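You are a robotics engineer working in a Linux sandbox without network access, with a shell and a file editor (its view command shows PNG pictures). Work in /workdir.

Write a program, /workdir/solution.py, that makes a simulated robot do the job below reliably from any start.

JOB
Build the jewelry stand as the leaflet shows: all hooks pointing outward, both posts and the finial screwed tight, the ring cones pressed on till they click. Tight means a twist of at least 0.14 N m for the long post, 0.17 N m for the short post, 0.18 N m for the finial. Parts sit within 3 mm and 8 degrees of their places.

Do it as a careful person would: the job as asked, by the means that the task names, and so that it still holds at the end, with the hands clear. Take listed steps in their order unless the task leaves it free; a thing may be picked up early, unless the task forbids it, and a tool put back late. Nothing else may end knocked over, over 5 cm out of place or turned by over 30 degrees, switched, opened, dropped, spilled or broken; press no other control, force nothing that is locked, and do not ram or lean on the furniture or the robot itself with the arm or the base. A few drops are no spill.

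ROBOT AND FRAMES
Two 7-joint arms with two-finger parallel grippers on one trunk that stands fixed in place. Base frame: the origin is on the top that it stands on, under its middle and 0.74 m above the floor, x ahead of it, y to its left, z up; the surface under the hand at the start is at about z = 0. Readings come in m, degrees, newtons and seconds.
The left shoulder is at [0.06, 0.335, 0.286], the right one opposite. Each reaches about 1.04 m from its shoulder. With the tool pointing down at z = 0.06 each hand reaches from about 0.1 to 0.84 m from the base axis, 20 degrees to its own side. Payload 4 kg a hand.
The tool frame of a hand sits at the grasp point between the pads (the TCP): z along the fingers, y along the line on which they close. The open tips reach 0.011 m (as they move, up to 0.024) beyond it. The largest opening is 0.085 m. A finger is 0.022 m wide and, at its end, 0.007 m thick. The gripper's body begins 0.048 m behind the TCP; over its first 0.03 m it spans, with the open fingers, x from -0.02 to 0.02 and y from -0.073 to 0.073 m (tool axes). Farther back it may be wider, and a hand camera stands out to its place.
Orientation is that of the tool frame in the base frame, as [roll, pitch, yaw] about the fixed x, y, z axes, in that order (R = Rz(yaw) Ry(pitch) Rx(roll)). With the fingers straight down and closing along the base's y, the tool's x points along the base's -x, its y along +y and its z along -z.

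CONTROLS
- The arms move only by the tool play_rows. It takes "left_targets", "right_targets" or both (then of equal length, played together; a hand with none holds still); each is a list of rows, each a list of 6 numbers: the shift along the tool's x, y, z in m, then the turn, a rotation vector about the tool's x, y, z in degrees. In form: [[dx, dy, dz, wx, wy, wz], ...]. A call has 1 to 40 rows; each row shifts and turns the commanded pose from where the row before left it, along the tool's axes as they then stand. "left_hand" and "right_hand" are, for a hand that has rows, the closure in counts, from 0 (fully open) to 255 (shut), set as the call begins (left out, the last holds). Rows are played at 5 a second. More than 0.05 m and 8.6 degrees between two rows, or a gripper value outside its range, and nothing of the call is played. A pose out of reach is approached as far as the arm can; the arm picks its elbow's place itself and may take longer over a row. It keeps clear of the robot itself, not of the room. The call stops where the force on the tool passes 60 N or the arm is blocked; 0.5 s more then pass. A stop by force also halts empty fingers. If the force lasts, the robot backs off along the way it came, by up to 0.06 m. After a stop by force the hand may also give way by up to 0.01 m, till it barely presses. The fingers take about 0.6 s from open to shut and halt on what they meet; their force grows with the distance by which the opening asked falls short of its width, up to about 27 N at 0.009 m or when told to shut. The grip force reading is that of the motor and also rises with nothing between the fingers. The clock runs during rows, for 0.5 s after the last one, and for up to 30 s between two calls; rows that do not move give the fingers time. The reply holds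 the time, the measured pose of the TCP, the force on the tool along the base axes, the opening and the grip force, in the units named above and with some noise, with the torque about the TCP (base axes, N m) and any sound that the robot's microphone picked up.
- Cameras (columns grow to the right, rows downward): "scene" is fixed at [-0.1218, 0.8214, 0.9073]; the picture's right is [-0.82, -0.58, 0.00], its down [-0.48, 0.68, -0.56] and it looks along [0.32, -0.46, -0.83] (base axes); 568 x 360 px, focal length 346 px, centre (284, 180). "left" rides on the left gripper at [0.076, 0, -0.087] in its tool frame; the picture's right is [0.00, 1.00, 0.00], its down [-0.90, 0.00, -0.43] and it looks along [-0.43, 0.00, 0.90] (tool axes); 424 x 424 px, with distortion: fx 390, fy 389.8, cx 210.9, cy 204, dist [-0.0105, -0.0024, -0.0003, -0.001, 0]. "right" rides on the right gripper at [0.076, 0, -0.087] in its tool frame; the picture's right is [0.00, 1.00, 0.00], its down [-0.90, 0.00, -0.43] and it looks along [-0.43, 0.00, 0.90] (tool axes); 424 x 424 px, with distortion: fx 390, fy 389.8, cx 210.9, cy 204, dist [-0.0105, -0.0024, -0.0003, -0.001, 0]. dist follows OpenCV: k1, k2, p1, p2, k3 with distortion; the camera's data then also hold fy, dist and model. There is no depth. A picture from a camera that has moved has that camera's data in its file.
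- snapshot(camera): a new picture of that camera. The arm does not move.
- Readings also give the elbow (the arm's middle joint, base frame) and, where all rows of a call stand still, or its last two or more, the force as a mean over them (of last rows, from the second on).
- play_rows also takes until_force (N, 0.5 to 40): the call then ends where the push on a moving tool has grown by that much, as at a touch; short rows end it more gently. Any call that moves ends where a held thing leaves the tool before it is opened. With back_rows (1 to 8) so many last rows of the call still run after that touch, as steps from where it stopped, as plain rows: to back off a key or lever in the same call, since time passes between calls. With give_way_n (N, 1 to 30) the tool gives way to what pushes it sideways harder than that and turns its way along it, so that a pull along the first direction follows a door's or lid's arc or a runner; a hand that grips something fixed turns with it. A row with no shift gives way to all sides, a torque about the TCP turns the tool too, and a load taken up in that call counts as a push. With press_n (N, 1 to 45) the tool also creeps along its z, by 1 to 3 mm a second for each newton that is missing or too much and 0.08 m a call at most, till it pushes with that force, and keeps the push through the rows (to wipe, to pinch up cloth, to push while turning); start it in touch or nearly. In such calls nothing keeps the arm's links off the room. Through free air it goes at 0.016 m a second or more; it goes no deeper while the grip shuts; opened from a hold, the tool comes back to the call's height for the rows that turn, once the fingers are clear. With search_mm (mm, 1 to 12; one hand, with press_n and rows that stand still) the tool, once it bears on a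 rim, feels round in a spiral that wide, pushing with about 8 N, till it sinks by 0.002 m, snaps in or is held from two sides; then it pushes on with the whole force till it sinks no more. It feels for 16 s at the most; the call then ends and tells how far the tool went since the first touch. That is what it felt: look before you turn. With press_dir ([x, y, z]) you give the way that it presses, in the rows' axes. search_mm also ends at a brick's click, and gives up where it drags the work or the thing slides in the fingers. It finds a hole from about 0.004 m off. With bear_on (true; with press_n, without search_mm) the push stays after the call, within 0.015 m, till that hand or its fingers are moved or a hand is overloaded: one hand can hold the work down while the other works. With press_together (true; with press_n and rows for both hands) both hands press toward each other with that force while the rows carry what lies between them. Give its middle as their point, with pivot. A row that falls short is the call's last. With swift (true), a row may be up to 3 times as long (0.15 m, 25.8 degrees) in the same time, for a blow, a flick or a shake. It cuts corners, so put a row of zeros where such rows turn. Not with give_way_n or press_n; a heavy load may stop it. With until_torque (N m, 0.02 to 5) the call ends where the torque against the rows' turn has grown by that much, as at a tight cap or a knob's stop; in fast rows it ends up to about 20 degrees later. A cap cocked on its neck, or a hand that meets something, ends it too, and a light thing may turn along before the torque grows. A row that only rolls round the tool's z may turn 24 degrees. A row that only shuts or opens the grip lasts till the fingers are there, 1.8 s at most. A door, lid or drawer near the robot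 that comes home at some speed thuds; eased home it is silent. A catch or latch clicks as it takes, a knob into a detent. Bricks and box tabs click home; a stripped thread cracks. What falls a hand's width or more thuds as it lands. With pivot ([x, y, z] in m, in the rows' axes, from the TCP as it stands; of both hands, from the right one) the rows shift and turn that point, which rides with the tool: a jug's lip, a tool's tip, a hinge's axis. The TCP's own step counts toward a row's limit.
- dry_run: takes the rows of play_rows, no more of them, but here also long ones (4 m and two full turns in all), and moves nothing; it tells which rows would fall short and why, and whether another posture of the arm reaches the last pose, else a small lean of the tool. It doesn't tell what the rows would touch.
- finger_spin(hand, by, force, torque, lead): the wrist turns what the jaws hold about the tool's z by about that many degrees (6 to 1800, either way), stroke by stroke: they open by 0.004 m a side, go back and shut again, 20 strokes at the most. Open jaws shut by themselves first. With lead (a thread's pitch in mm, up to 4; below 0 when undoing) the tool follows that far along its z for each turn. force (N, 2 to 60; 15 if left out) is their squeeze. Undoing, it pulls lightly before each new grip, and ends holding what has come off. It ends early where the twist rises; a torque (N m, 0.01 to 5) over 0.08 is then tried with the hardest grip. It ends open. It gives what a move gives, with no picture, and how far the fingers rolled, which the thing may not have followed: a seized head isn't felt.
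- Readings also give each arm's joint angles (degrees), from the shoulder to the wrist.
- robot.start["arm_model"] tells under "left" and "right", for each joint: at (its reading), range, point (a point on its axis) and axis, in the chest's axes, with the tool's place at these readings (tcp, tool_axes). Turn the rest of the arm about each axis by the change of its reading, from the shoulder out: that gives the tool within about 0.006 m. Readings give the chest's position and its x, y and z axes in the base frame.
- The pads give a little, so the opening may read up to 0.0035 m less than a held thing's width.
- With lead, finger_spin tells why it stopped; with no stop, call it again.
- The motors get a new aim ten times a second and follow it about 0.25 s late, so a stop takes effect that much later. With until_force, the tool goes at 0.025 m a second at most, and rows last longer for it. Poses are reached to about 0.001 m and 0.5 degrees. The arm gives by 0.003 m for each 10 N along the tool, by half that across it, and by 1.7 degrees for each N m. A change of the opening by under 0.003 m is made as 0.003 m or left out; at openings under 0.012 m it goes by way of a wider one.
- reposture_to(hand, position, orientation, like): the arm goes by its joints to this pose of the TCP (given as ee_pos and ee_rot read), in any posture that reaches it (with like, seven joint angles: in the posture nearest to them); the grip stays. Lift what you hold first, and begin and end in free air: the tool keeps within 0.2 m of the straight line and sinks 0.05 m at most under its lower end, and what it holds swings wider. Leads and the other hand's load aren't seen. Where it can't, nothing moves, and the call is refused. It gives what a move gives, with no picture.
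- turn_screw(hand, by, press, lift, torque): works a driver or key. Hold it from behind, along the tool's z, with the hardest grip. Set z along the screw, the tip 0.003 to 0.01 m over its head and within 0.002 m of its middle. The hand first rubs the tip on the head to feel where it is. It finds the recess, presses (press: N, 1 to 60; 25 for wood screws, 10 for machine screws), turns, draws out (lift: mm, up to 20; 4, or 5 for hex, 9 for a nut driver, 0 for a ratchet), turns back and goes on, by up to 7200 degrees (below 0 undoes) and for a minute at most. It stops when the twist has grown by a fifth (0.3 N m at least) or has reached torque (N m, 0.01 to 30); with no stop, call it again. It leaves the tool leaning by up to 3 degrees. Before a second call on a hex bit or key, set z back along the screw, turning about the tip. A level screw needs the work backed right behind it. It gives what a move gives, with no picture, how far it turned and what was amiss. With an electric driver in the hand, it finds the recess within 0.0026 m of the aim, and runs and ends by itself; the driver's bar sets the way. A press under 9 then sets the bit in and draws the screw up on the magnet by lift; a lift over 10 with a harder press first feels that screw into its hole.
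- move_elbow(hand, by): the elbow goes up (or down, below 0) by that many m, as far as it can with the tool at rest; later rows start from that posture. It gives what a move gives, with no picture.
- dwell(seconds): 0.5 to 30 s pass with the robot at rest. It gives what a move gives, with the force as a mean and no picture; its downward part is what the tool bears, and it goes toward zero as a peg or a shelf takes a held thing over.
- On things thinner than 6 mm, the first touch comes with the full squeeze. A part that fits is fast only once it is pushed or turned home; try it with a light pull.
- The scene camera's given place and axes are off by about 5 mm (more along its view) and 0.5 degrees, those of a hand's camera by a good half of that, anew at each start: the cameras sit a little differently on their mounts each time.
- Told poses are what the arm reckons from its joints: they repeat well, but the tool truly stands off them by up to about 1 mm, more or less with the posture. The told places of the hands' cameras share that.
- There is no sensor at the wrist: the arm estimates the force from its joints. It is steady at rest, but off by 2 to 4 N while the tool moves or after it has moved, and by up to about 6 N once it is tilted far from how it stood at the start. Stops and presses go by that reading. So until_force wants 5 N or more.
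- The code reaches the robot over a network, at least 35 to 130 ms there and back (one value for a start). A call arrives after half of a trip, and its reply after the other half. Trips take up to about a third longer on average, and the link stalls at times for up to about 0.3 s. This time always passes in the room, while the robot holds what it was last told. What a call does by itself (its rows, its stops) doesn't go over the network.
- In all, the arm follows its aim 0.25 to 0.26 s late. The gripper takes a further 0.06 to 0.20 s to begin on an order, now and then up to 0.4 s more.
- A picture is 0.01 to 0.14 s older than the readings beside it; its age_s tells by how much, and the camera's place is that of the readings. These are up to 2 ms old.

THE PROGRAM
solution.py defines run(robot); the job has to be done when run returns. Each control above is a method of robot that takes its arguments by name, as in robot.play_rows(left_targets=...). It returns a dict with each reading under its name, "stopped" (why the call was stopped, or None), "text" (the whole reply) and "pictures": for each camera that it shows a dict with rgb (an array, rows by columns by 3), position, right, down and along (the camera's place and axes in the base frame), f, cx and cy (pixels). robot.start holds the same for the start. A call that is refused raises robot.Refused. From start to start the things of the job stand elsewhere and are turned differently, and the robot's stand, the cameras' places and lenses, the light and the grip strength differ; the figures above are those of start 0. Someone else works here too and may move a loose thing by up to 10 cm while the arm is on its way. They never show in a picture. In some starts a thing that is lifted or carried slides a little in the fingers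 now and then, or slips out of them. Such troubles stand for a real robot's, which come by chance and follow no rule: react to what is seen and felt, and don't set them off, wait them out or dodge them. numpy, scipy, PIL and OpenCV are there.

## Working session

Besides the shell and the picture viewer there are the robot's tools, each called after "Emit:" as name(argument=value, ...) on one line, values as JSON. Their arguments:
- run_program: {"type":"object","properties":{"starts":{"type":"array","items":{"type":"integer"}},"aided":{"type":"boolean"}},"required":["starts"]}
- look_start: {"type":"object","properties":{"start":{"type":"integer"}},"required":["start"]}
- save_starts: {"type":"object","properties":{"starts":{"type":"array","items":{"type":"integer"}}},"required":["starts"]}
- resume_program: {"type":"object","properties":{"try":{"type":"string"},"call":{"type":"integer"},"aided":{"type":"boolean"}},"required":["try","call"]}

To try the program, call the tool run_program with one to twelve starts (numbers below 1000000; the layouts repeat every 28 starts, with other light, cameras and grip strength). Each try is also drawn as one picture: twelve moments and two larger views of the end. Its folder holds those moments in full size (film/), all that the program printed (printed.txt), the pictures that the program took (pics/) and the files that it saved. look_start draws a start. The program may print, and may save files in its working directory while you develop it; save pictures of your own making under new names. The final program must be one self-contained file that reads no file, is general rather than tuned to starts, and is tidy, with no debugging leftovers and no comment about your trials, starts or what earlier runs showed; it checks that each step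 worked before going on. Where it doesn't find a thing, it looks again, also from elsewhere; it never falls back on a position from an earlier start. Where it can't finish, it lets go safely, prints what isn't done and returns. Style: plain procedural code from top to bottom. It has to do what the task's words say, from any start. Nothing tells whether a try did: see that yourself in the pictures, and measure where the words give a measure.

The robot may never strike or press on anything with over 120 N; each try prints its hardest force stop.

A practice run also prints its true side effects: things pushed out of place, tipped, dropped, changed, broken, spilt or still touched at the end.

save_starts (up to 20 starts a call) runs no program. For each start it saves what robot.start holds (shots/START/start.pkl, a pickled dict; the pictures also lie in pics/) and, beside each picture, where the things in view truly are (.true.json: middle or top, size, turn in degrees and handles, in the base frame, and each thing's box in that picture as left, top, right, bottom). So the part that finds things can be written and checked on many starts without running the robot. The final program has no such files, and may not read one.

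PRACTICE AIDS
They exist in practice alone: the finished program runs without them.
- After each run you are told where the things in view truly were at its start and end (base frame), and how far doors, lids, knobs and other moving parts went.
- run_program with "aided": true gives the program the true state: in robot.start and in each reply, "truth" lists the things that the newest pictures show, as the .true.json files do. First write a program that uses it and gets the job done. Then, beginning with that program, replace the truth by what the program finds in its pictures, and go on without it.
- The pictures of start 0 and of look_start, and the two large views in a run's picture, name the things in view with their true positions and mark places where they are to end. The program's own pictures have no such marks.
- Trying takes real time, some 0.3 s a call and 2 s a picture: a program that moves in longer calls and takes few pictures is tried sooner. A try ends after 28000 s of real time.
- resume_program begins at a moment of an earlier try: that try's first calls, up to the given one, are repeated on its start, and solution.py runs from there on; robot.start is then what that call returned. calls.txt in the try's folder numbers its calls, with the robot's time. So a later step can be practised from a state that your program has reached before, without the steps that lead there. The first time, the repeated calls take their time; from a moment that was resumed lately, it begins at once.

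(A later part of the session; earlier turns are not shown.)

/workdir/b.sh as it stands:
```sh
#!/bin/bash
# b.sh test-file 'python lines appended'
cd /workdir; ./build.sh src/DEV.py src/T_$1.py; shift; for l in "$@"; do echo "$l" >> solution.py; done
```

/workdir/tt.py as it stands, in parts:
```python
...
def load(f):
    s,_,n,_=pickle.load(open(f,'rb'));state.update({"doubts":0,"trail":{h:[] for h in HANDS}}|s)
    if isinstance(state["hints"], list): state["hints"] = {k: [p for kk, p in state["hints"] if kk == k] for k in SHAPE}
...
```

View /workdir/tmp/m.png

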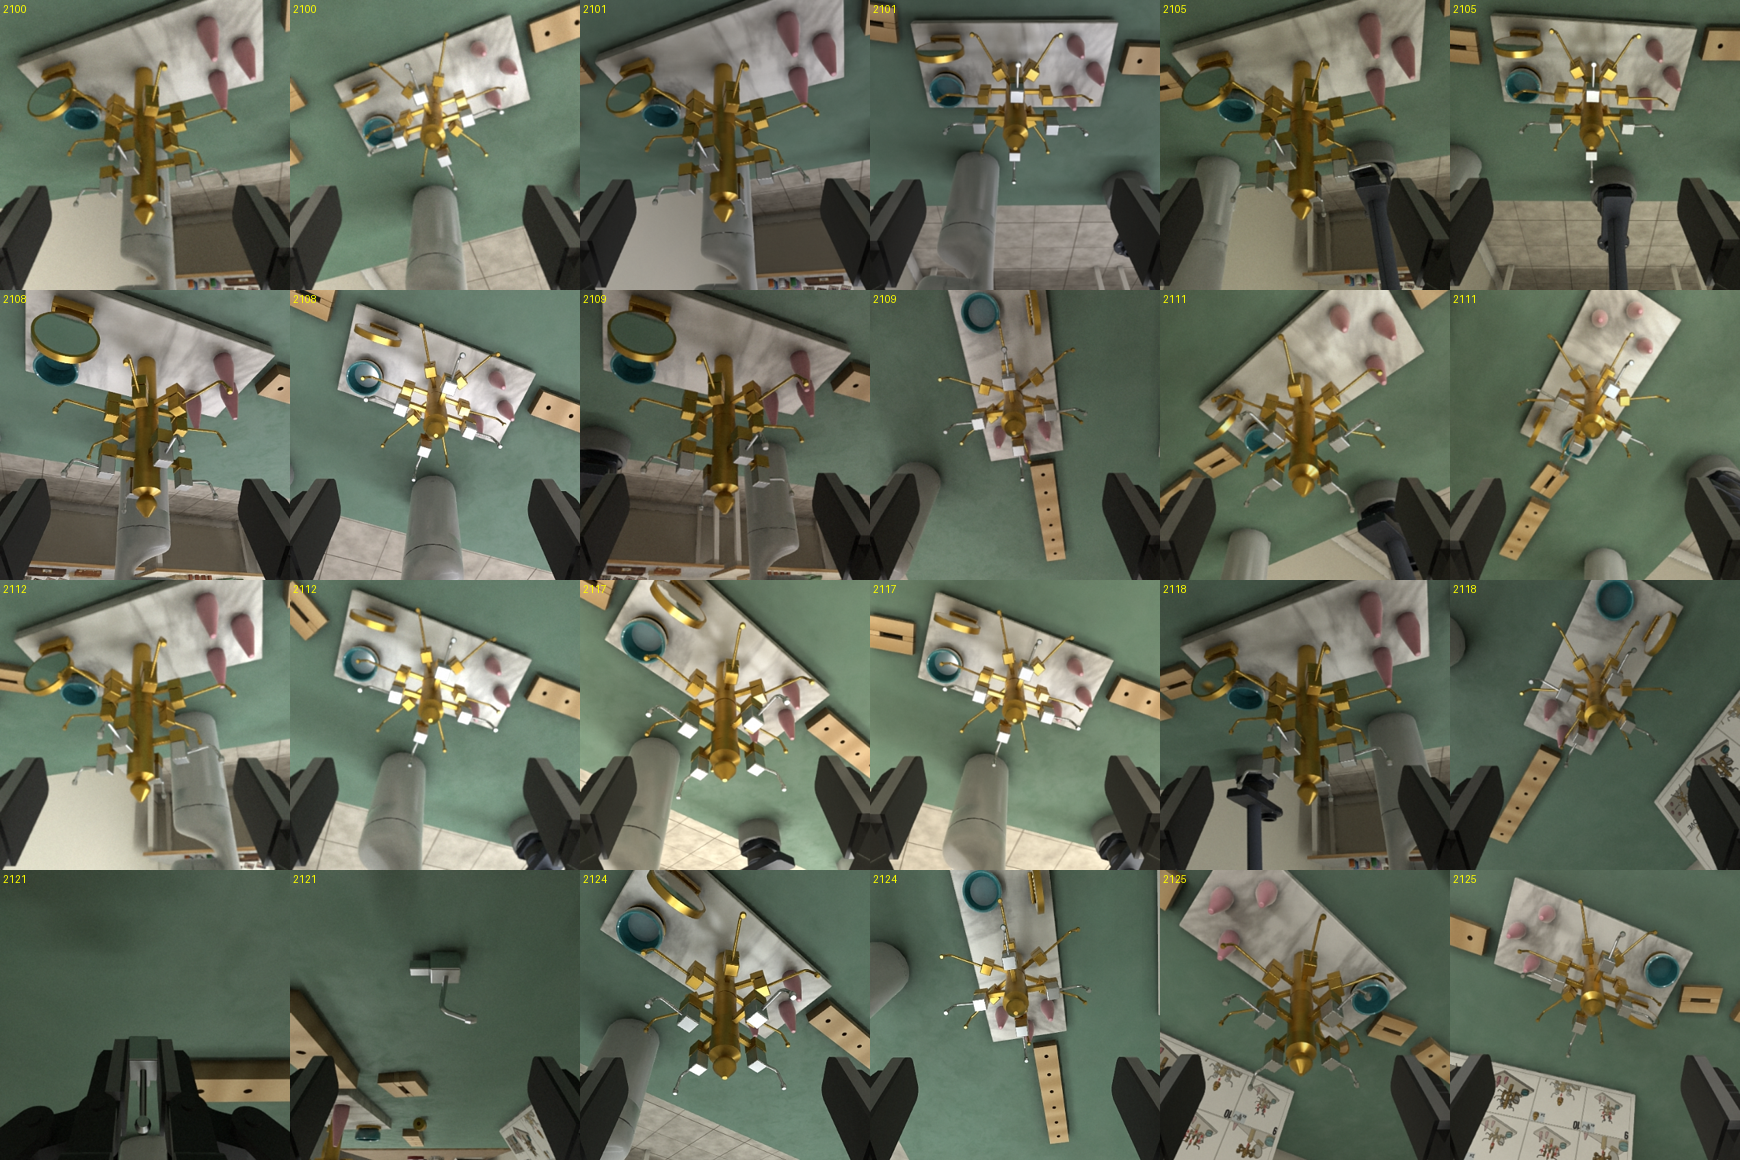

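```bash
cd /workdir && awk '$1>590 {printf "%s:%.1f%s ", $1, $2-p, substr($4,1,1)} {p=$2}' runs/050_start2108/calls.txt; python - <<'E'
from PIL import Image, ImageDraw
import glob
fs=sorted(glob.glob('runs/050_start2108/pics/*.png'))
fs=fs[-47:-5]
W=Image.new('RGB',(7*240,6*240))
for i,f in enumerate(fs):
    im=Image.open(f).resize((240,240)); ImageDraw.Draw(im).text((3,3),f.split('/')[-1],fill='yellow'); W.paste(im,(i%7*240,i//7*240))
W.save('tmp/m.png')
E
```

```text
591:3.9r 592:0.1s 593:2.1p 594:1.4p 595:3.1p 596:1.2p 597:1.9p 598:1.4p 599:0.1s 600:7.6r 601:3.0r 602:0.2s 603:3.0p 604:2.2p 605:1.2p 606:3.1p 607:3.7r 608:3.2r 609:0.1s 610:2.2p 611:1.4p 612:3.2p 613:1.1p 614:1.8p 615:1.4p 616:0.2s 617:4.2r 618:3.6r 619:4.2r 620:3.3r 621:4.0r 622:4.0r 623:0.1s 624:2.0p 625:2.2p 626:1.2p 627:3.1p 628:3.1r 629:2.7r 630:2.5r 631:2.5r 632:0.1s 633:1.6p 634:1.4p 635:3.6p 636:1.0p 637:1.8p 638:1.5p 639:0.1s 640:6.7r 641:4.5r 642:0.1s 643:5.1r 644:0.1s 645:6.7r 646:0.1s 647:3.0r 648:3.0r 649:0.1s 650:4.8r 651:4.1r 652:0.1s 653:2.0p 654:2.2p 655:1.1p 656:3.1p 657:7.1r 658:3.0r 659:2.3r 660:4.1r 661:0.1s 662:2.4p 663:1.4p 664:3.3p 665:1.1p 666:1.8p 667:1.4p 668:0.1s 669:3.6r 670:0.1s 671:6.5r 672:0.1s 673:2.2p 674:2.2p 675:1.0p 676:0.2s 677:1.4p 678:0.2s 679:1.5p 680:1.8p 681:1.4p 682:0.1s 683:3.1r 684:0.1s 685:6.6r 686:0.1s 687:3.5r 688:0.1s 689:1.9p 690:2.2p 691:1.3p 692:1.7p 693:1.5p 694:3.5r 695:0.2s 696:3.4r 697:0.1s 698:3.3r 699:0.1s 700:1.9p 701:2.3p 702:1.0p 703:3.0p 704:2.4r 705:0.1s 706:3.1p 707:1.7p 708:1.0p 709:1.8p 710:3.5r 711:3.8r 712:1.2p 713:0.1s 714:1.9p 715:2.2p 716:1.0p 717:3.1p 718:3.5r 719:3.0r 720:4.0r 721:0.1s 722:3.5p 723:1.6p 724:1.1p 725:1.8p 726:3.7r 727:1.5p 728:0.1s 729:2.0p 730:2.2p 731:1.2p 732:2.6p 733:1.5p 734:2.3r 735:0.1s 736:2.8r 737:0.1s 738:1.9p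 739:2.2p 740:1.2p 741:3.1p 742:2.0r 743:2.4r 744:0.1s 745:1.7p 746:1.5p 747:2.5p 748:5.8f 749:3.7p 750:7.7f 751:3.7p 752:7.8f 753:3.6p 754:7.8f 755:3.6p 756:7.8f 757:3.6p 758:7.8f 759:3.6p 760:7.8f 761:3.6p 762:7.9f 763:3.6p 764:7.8f 765:3.7p 766:7.7f 767:3.7p 768:7.8f 769:3.6p 770:7.9f 771:3.6p 772:7.5f 773:3.6p 774:7.8f 775:3.6p 776:7.8f 777:3.7p 778:7.8f 779:3.7p 780:7.8f 781:3.6p 782:7.8f 783:3.6p 784:7.8f 785:3.6p 786:7.8f 787:3.6p 788:7.5f 789:3.6p 790:7.8f 791:3.6p 792:11.9f 793:12.2f 794:1.8p 795:1.5p 796:0.1s 797:3.0r 798:0.1s 799:2.6r 800:1.7r 801:0.1s 802:3.6r 803:0.2s 804:6.0r 805:0.1s 806:3.1r 807:0.2s 808:5.2r 
```

View /workdir/tmp/m.png

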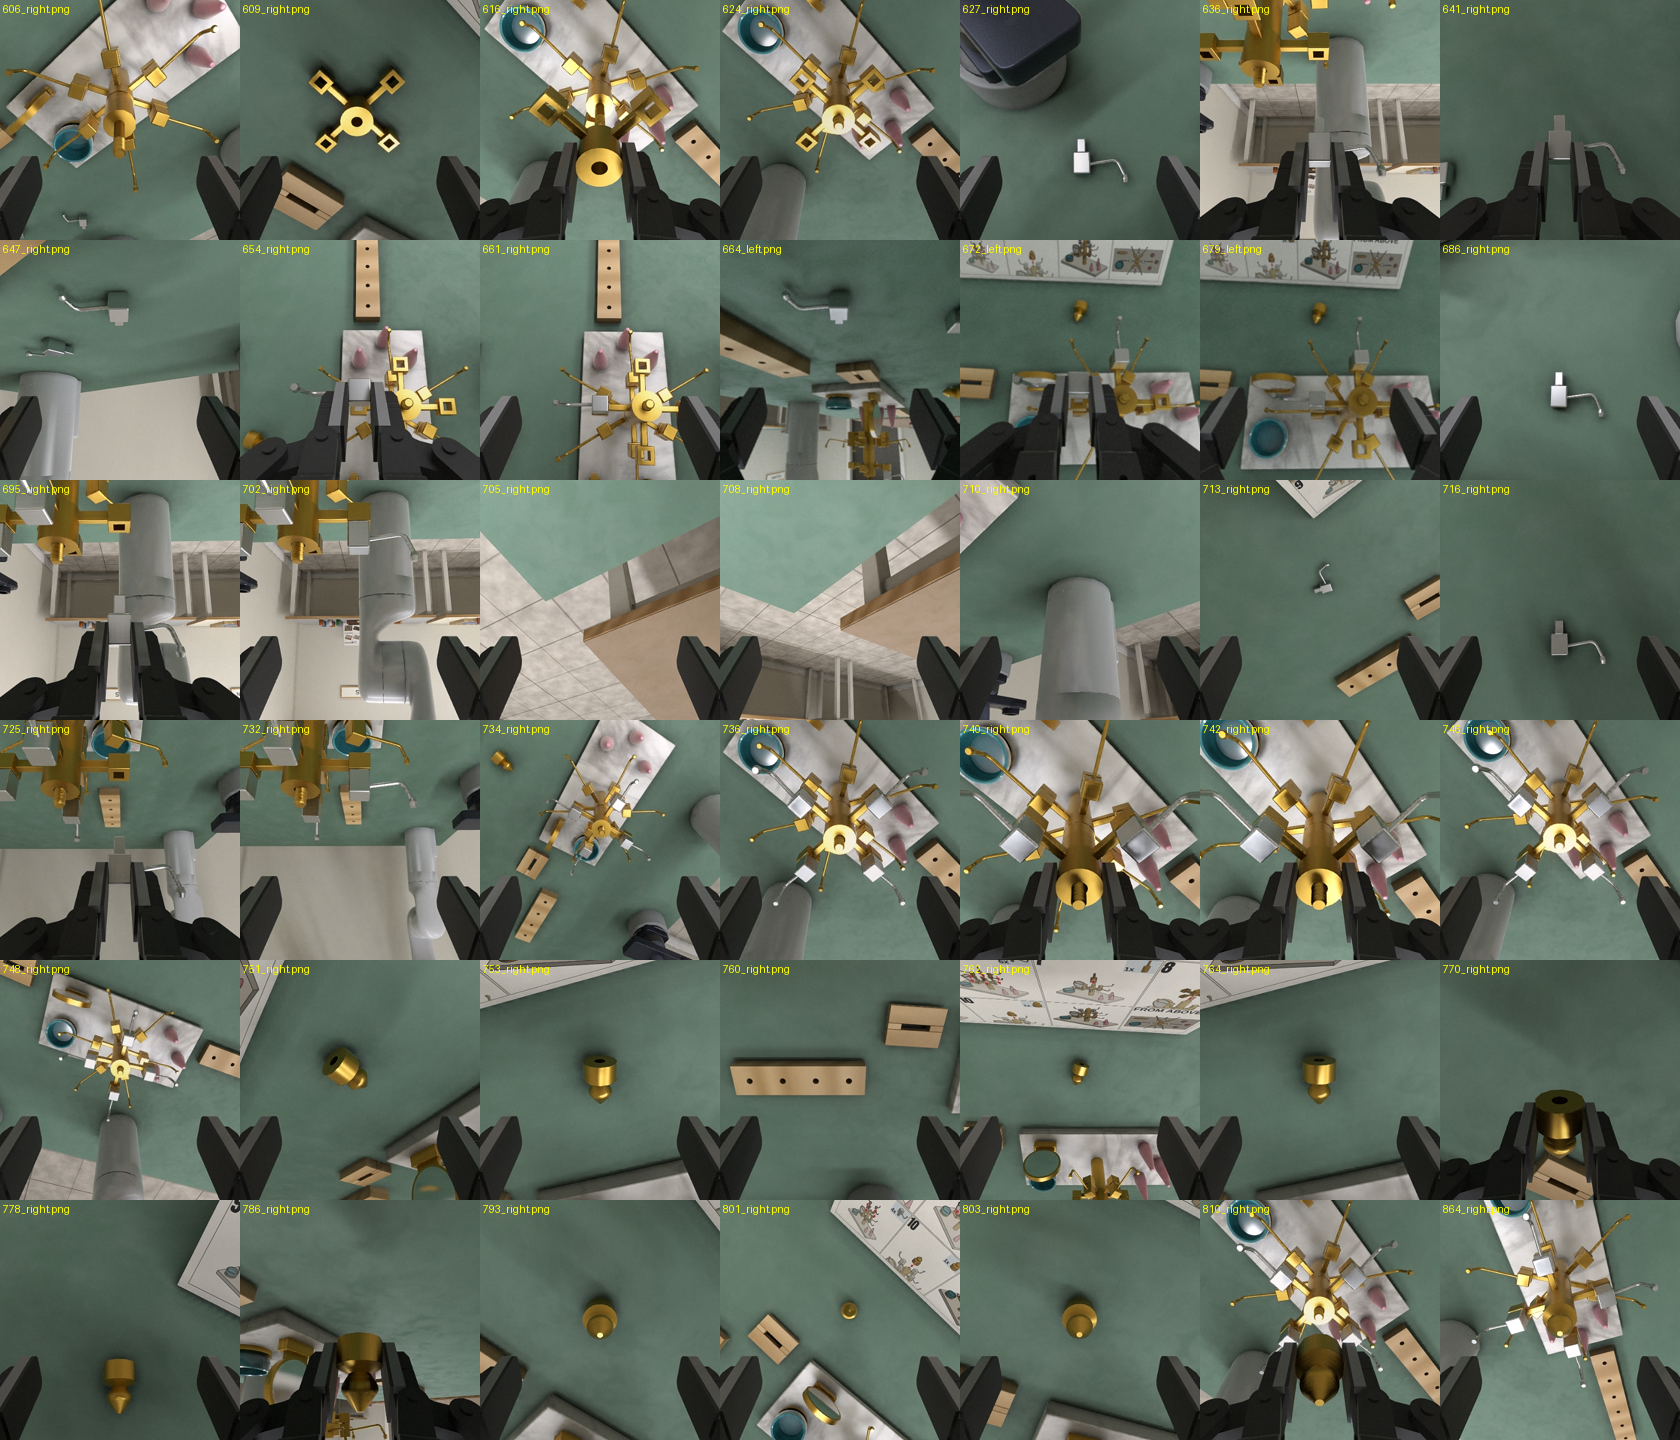

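```bash
cd /workdir && cat > solution.py <<'E'
def run(robot):
    print(robot.start["stopped"], [l for l in robot.start["text"].split("\n") if "force" in l or "ee_pos" in l or "heard" in l])
E
awk '$1<62 || ($1>242 && $1<591) {if (substr($4,1,1)!="f" && q!="f") printf "%s:%.1f%s ", $1, $2-p, substr($4,1,1)} {p=$2;q=substr($4,1,1)}' runs/050_start2108/calls.txt
```

```text
1:3.3r 2:7.0r 3:0.1s 4:2.5r 5:0.1s 6:1.5r 7:1.7r 8:0.2s 9:2.2r 10:0.1s 11:3.9r 12:0.1s 13:1.4p 14:0.1s 15:1.3p 16:0.1s 17:1.6p 18:2.4r 19:5.5r 20:0.1s 21:3.0r 22:0.1s 23:2.5r 24:0.1s 25:5.6r 26:0.1s 27:2.5r 28:0.1s 29:4.9r 30:0.1s 31:3.6r 32:0.1s 33:3.7r 34:3.4r 35:0.1s 36:4.8r 37:0.1s 38:1.3p 39:0.1s 40:1.4p 41:0.1s 42:1.5p 43:34.4r 44:0.2s 45:3.4p 46:2.3p 47:1.0p 48:3.0p 49:3.8r 50:0.1s 51:4.1p 52:1.8p 53:1.0p 54:1.8p 55:5.9r 56:2.8r 57:1.6p 58:0.1s 59:3.1p 60:2.2p 61:1.2p 243:1.6r 244:0.2s 245:2.7p 246:2.3p 247:1.0p 248:3.0p 249:1.6r 250:0.1s 251:1.4p 252:1.4p 253:1.9p 254:6.3p 286:1.5p 287:0.1s 288:3.2r 289:2.5r 290:0.1s 291:2.8p 292:2.4p 293:1.2p 294:3.1p 295:2.1r 296:1.9r 297:0.1s 298:1.5p 299:1.4p 300:3.7p 301:6.5p 302:1.0p 303:1.9p 304:1.4p 305:0.1s 306:6.5r 307:0.1s 308:2.8p 309:2.3p 310:1.2p 311:3.0p 312:4.4r 313:0.1s 314:1.7p 315:1.4p 316:3.3p 317:1.4p 318:1.8p 319:1.7p 320:0.1s 321:8.0r 322:0.1s 323:3.1p 324:2.2p 325:1.2p 326:3.1p 327:10.7r 328:0.1s 329:1.8p 330:1.4p 331:3.3p 332:1.8p 333:1.8p 334:1.5p 335:0.1s 336:5.9r 337:4.3r 338:2.3r 339:2.4r 340:0.1s 341:2.3p 342:2.2p 343:1.3p 344:3.0p 345:2.1r 346:6.9r 347:3.5r 348:5.3r 349:0.1s 350:2.1p 351:1.4p 352:3.2p 353:1.1p 354:1.8p 355:1.3p 356:0.1s 357:6.5r 358:0.1s 359:2.8p 360:2.2p 361:1.0p 362:3.0p 363:3.0r 364:1.4p 365:2.8r 366:0.2s 367:6.8r 368:0.1s 369:10.4r 370:0.1s 371:2.6p 372:2.2p 373:1.3p 374:3.0p 375:7.6r 376:0.1s 377:3.4p 378:1.7p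 379:1.0p 380:1.8p 381:4.2r 382:3.5r 383:1.5p 384:0.1s 385:2.7p 386:2.2p 387:1.2p 388:3.1p 389:3.2r 390:3.1r 391:3.6r 392:0.2s 393:1.9p 394:1.5p 395:3.4p 396:1.2p 397:1.9p 398:1.4p 399:0.1s 400:5.2r 401:2.5r 402:0.2s 403:2.1p 404:2.3p 405:1.2p 406:3.0p 407:8.5r 408:0.1s 409:3.2p 410:1.6p 411:1.2p 412:2.0p 413:8.1r 414:1.5p 415:0.1s 416:2.1p 417:2.2p 418:1.2p 419:3.1p 420:4.2r 421:3.8r 422:4.4r 423:2.3r 424:2.0r 425:0.1s 426:2.2p 427:1.5p 428:3.3p 429:1.0p 430:1.9p 431:1.4p 432:0.1s 433:4.4r 434:2.2r 435:0.1s 436:3.2p 437:2.2p 438:1.2p 439:3.1p 440:5.4r 441:0.1s 442:3.6p 443:1.6p 444:1.0p 445:1.9p 446:4.1r 447:3.7r 448:1.4p 449:0.2s 450:2.2p 451:2.2p 452:1.3p 453:3.0p 454:3.2r 455:2.6r 456:3.9r 457:0.1s 458:3.6p 459:1.7p 460:1.0p 461:1.8p 462:4.1r 463:1.5p 464:0.1s 465:4.3p 466:2.2p 467:1.2p 468:3.1p 469:4.5r 470:0.1s 471:2.2p 472:1.4p 473:3.5p 474:1.0p 475:1.8p 476:1.5p 477:0.1s 478:3.1r 479:0.2s 480:5.2r 481:2.1r 482:3.3r 483:6.9r 484:2.2r 485:0.1s 486:2.9p 487:2.2p 488:1.2p 489:3.1p 490:5.2r 491:3.3r 492:0.1s 493:3.4p 494:1.5p 495:1.0p 496:1.8p 497:2.0r 498:1.5r 499:1.6r 500:2.0r 501:1.3p 502:0.1s 503:2.2p 504:2.2p 505:1.0p 506:3.1p 507:1.9r 508:2.1r 509:0.1s 510:2.0p 511:1.3p 512:2.7p 544:1.3p 545:0.1s 546:3.6r 547:2.1r 548:0.1s 549:2.6p 550:2.2p 551:1.1p 552:3.0p 553:2.1r 554:1.7r 555:0.1s 556:1.6p 557:1.5p 558:3.6p 559:5.8p 560:1.6p 561:1.8p 562:1.4p 563:0.2s 564:5.9r 565:3.6r 566:0.2s 567:1.9p 568:2.2p 569:1.1p 570:3.0p 571:5.5r 572:3.5r 573:3.3r 574:0.1s 575:3.0r 576:2.5r 577:3.0r 578:3.5r 579:0.1s 580:1.7p 581:1.7p 582:6.3r 583:2.3r 584:2.4r 585:0.1s 586:2.3p 587:2.3p 588:1.0p 589:3.0p 590:4.2r 
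```

Emit:
resume_program(try="050_start2108", call=181)

```text
start 2108: the program ran to its end; ended at 399 s after 0 calls; force stops 0; side effects: jt cone1 is still touched; picture: runs/054_start2108/film.png
truly, at the start (base frame, m): marble slab middle [0.29, -0.25, 0.016], turned -90.0 degrees; earring dish middle [0.129, -0.09, 0.013], turned -11.0 degrees; two-sided mirror middle [0.346, -0.03, 0.041], turned -94.0 degrees; six-way hub middle [0.576, -0.48, 0.013], turned -87.0 degrees; long hook middle [0.166, -0.187, 0.007], turned 97.0 degrees; long hook middle [0.247, -0.473, 0.009], turned 61.0 degrees; long hook middle [0.515, -0.695, 0.007], turned 24.0 degrees; long hook middle [0.45, -0.391, 0.007], turned 76.0 degrees; four-way hub middle [0.461, -0.015, 0.013], turned -8.0 degrees; short hook middle [0.378, 0.154, 0.007], turned 157.0 degrees; short hook middle [0.153, 0.209, 0.007], turned 104.0 degrees; short hook middle [0.188, 0.112, 0.007], turned 55.0 degrees; short hook middle [0.128, -0.002, 0.007], turned 51.0 degrees; ring cone middle [0.158, -0.384, 0.008], turned -152.0 degrees; ring cone middle [0.412, -0.558, 0.008], turned 36.0 degrees; ring cone middle [0.42, -0.643, 0.008], turned -178.0 degrees
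truly, at the end (base frame, m): marble slab middle [0.29, -0.25, 0.016], turned -90.0 degrees; earring dish middle [0.262, -0.142, 0.031], turned -83.0 degrees; two-sided mirror middle [0.336, -0.15, 0.059], turned -90.0 degrees; six-way hub middle [0.576, -0.48, 0.013], turned -87.0 degrees; long hook middle [0.067, -0.577, 0.005], turned 0.0 degrees; long hook middle [0.133, -0.675, 0.007], turned 175.0 degrees; long hook middle [0.232, -0.541, 0.009], turned -60.0 degrees; long hook middle [0.515, -0.695, 0.007], turned 24.0 degrees; long hook middle [0.45, -0.391, 0.007], turned 76.0 degrees; long hook middle [0.136, -0.501, 0.007], turned -73.0 degrees; four-way hub middle [0.461, -0.015, 0.013], turned -8.0 degrees; short hook middle [0.378, 0.154, 0.007], turned 157.0 degrees; short hook middle [0.153, 0.209, 0.007], turned 104.0 degrees; short hook middle [0.188, 0.112, 0.007], turned 55.0 degrees; short hook middle [0.128, -0.002, 0.007], turned 51.0 degrees; ring cone middle [0.33, -0.34, 0.047], turned 42.0 degrees
stopped in row 16 (left hand): the force on the tool changed by as much as was asked; the commanded pose now lies on the row's line, as far along as the tool got ['left_ee_pos: [0.2502, -0.3401, 0.0999]', 'left_ft_force: [2.0, 0.2, 2.8]', 'left_finger_force: 20.9', 'right_ee_pos: [0.235, -0.6323, 0.5098]', 'right_ft_force: [1.7, 0.1, 0.8]', 'right_finger_force: 0.2', 'heard: snap', "stopped in row 16 (left hand): the force on the tool changed by as much as was asked; the commanded pose now lies on the row's line, as far along as the tool got"]
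```

Emit:
resume_program(try="050_start2108", call=660)

```text
start 2108: the program ran to its end; ended at 1713 s after 0 calls; force stops 0; side effects: jt short3 is still touched; picture: runs/055_start2108/film.png
truly, at the start (base frame, m): marble slab middle [0.29, -0.25, 0.016], turned -90.0 degrees; earring dish middle [0.129, -0.09, 0.013], turned -11.0 degrees; two-sided mirror middle [0.346, -0.03, 0.041], turned -94.0 degrees; six-way hub middle [0.576, -0.48, 0.013], turned -87.0 degrees; long hook middle [0.166, -0.187, 0.007], turned 97.0 degrees; long hook middle [0.247, -0.473, 0.009], turned 61.0 degrees; long hook middle [0.515, -0.695, 0.007], turned 24.0 degrees; long hook middle [0.45, -0.391, 0.007], turned 76.0 degrees; four-way hub middle [0.461, -0.015, 0.013], turned -8.0 degrees; short hook middle [0.378, 0.154, 0.007], turned 157.0 degrees; short hook middle [0.153, 0.209, 0.007], turned 104.0 degrees; short hook middle [0.188, 0.112, 0.007], turned 55.0 degrees; short hook middle [0.128, -0.002, 0.007], turned 51.0 degrees; ring cone middle [0.158, -0.384, 0.008], turned -152.0 degrees; ring cone middle [0.412, -0.558, 0.008], turned 36.0 degrees; ring cone middle [0.42, -0.643, 0.008], turned -178.0 degrees
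truly, at the end (base frame, m): marble slab middle [0.29, -0.25, 0.016], turned -90.0 degrees; earring dish middle [0.262, -0.142, 0.031], turned -83.0 degrees; two-sided mirror middle [0.336, -0.15, 0.059], turned -90.0 degrees; six-way hub middle [0.29, -0.25, 0.101], turned -29.0 degrees; long hook middle [0.233, -0.284, 0.108], turned -148.0 degrees; long hook middle [0.346, -0.216, 0.108], turned 32.0 degrees; long hook middle [0.289, -0.183, 0.106], turned 91.0 degrees; long hook middle [0.347, -0.282, 0.108], turned -29.0 degrees; long hook middle [0.29, -0.316, 0.108], turned -91.0 degrees; four-way hub middle [0.29, -0.25, 0.167], turned -1.0 degrees; short hook middle [0.291, -0.194, 0.174], turned 89.0 degrees; short hook middle [0.288, -0.305, 0.174], turned -92.0 degrees; short hook middle [0.346, -0.251, 0.174], turned -1.0 degrees; short hook middle [0.232, -0.249, 0.226], turned 179.0 degrees; ring cone middle [0.33, -0.34, 0.047], turned 42.0 degrees; ring cone middle [0.25, -0.34, 0.047], turned 75.0 degrees
None ['left_ee_pos: [0.4091, 0.3301, 0.5095]', 'left_ft_force: [-1.0, 0.8, -1.7]', 'left_finger_force: 0.0', 'right_ee_pos: [0.249, -0.2679, 0.2554]', 'right_ft_force: [1.8, -0.5, -2.2]', 'right_finger_force: 30.2']
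```

```bash
cd /workdir; python - <<'E'
import json,numpy as np,glob
snaps=[int(l.split()[0]) for l in open('runs/050_start2108/calls.txt') if 'snapshot' in l]
fs=sorted(glob.glob('runs/050_start2108/pics/*.json'))
print(len(snaps),len(fs))
fs=fs[-len(snaps):]
o=None
for c,f in zip(snaps,fs):
    n=f.split('/')[-1]
    j=json.load(open(f))
    p,r,d,a=[np.array(j[k]) for k in ('position','right','down','along')]
    y=r; x=-0.9*d-0.43*a; z=-0.43*d+0.9*a
    t=p-0.076*x+0.087*z
    if int(n[:3])-c!=o or 635<c<655 or 355<c<380: print(c,n,int(n[:3])-c,t.round(3),'z',z.round(2))
    o=int(n[:3])-c
E
```

```text
134 137
3 004_left.json 1 [0.386 0.243 0.447] z [ 0.57 -0.15 -0.81]
8 010_left.json 2 [0.352 0.162 0.448] z [ 0.51 -0.29 -0.81]
12 015_left.json 3 [0.623 0.117 0.278] z [ 0.11 -0.18 -0.97]
20 025_right.json 5 [ 0.298 -0.57   0.448] z [ 0.42 -0.42 -0.8 ]
24 030_right.json 6 [ 0.214 -0.243  0.409] z [ 0.18  0.11 -0.98]
26 033_right.json 7 [ 0.146 -0.657  0.448] z [ 0.15 -0.57 -0.81]
30 038_right.json 8 [ 0.387 -0.244  0.448] z [ 0.57  0.15 -0.81]
35 044_right.json 9 [ 0.434 -0.707  0.493] z [ 0.42 -0.41 -0.81]
37 047_right.json 10 [ 0.255 -0.896  0.278] z [ 0.2  -0.07 -0.97]
44 055_right.json 11 [ 0.246 -0.48   0.097] z [-0.31 -0.56 -0.77]
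50 063_right.json 13 [ 0.226 -0.534  0.096] z [-0.32  0.55 -0.77]
58 073_right.json 15 [ 0.191 -0.21   0.088] z [-0.6  -0.07 -0.79]
67 084_right.json 17 [ 0.038 -0.598  0.088] z [ 0.    0.61 -0.79]
75 094_right.json 19 [ 0.348 -0.029  0.137] z [ 0. -0. -1.]
81 101_right.json 20 [ 0.337 -0.151  0.155] z [-0. -0. -1.]
88 109_right.json 21 [ 0.338 -0.151  0.156] z [ 0.   -0.01 -1.  ]
92 114_right.json 22 [ 0.131 -0.089  0.09 ] z [-0.03 -0.25 -0.96]
98 121_right.json 23 [ 0.264 -0.143  0.109] z [-0.25 -0.05 -0.96]
110 134_right.json 24 [ 0.16  -0.38   0.081] z [-0.28  0.78 -0.56]
120 147_right.json 27 [ 0.41  -0.488  0.084] z [-0.61  0.35 -0.71]
130 158_right.json 28 [ 0.399 -0.482  0.086] z [ 0. -0. -1.]
136 165_right.json 29 [ 0.33  -0.343  0.103] z [ 0. -0. -1.]
147 177_right.json 30 [ 0.329 -0.341  0.119] z [-0.02 -0.01 -1.  ]
158 190_right.json 32 [ 0.268 -0.029  0.084] z [-0.35 -0.61 -0.71]
166 199_left.json 33 [ 0.26  -0.039  0.086] z [ 0.  0. -1.]
184 218_left.json 34 [ 0.251 -0.339  0.118] z [ 0.  0. -1.]
189 224_right.json 35 [ 0.439 -0.644  0.089] z [-0.15 -0.   -0.99]
205 241_right.json 36 [ 0.542 -0.604  0.081] z [ 0.77 -0.44 -0.45]
216 253_right.json 37 [ 0.449 -0.526  0.085] z [-0.53  0.31 -0.79]
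224 262_right.json 38 [ 0.445 -0.525  0.087] z [-0.29  0.17 -0.94]
241 280_right.json 39 [ 0.288 -0.375  0.12 ] z [-0.11  0.32 -0.94]
287 332_right.json 45 [ 0.289 -0.252  0.147] z [ 0.01 -0.   -1.  ]
305 351_right.json 46 [ 0.29  -0.252  0.186] z [ 0.02 -0.   -1.  ]
320 367_right.json 47 [ 0.325 -0.232  0.187] z [-0.    0.01 -1.  ]
335 383_right.json 48 [ 0.267 -0.285  0.186] z [-0.35  0.6  -0.72]
349 398_right.json 49 [ 0.307 -0.293  0.191] z [-0.61  0.02 -0.79]
356 405_right.json 49 [ 0.306 -0.293  0.192] z [-0.6   0.02 -0.8 ]
358 407_right.json 49 [ 0.156 -0.686  0.092] z [ 0.03  0.34 -0.94]
366 415_right.json 49 [ 0.284 -0.771  0.265] z [ 0.01 -0.   -1.  ]
368 417_right.json 49 [ 0.495 -0.707  0.094] z [ 0. -0. -1.]
370 420_right.json 50 [ 0.446 -0.418  0.093] z [ 0. -0. -1.]
376 426_right.json 50 [ 0.439 -0.498  0.094] z [ 0.  0. -1.]
392 444_right.json 52 [ 0.334 -0.257  0.191] z [-0.31 -0.53 -0.79]
415 468_right.json 53 [ 0.223 -0.772  0.086] z [ 0.61 -0.35 -0.7 ]
425 479_right.json 54 [ 0.267 -0.214  0.189] z [-0.36 -0.61 -0.7 ]
441 496_right.json 55 [ 0.444 -0.669  0.086] z [ 0.    0.42 -0.91]
457 513_right.json 56 [ 0.458 -0.627  0.098] z [-0.56 -0.49 -0.66]
470 527_right.json 57 [ 0.292 -0.211  0.19 ] z [ 0.  0. -1.]
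492 550_right.json 58 [ 0.269 -0.029  0.096] z [-0.35 -0.61 -0.71]
545 606_right.json 61 [ 0.289 -0.252  0.217] z [ 0. -0. -1.]
574 636_right.json 62 [ 0.309 -0.292  0.256] z [-0.7  -0.   -0.71]
609 672_left.json 63 [ 0.27  -0.209  0.256] z [ 0.71 -0.01 -0.7 ]
639 702_right.json 63 [ 0.31  -0.292  0.253] z [-0.79  0.01 -0.61]
642 705_right.json 63 [ 0.055 -0.944  0.184] z [-0.1  -0.18 -0.98]
644 708_right.json 64 [ 0.144 -0.92   0.151] z [-0.38 -0.32 -0.86]
646 710_right.json 64 [ 0.182 -0.436  0.152] z [-0.38  0.32 -0.87]
649 713_right.json 64 [0.535 0.055 0.264] z [ 0.   -0.01 -1.  ]
652 716_right.json 64 [0.47  0.073 0.086] z [ 0.27  0.65 -0.71]
686 751_right.json 65 [ 0.486 -0.242  0.089] z [-0.18  0.29 -0.94]
735 801_right.json 66 [ 0.428 -0.108  0.27 ] z [ 0.31  0.26 -0.91]
796 864_right.json 68 [ 0.291 -0.25   0.267] z [ 0.   -0.01 -1.  ]
805 874_right.json 69 [ 0.412 -0.206  0.254] z [-0.47 -0.17 -0.87]
```

```bash
cd /workdir && ./b.sh a
```

```text
2297 solution.py
```

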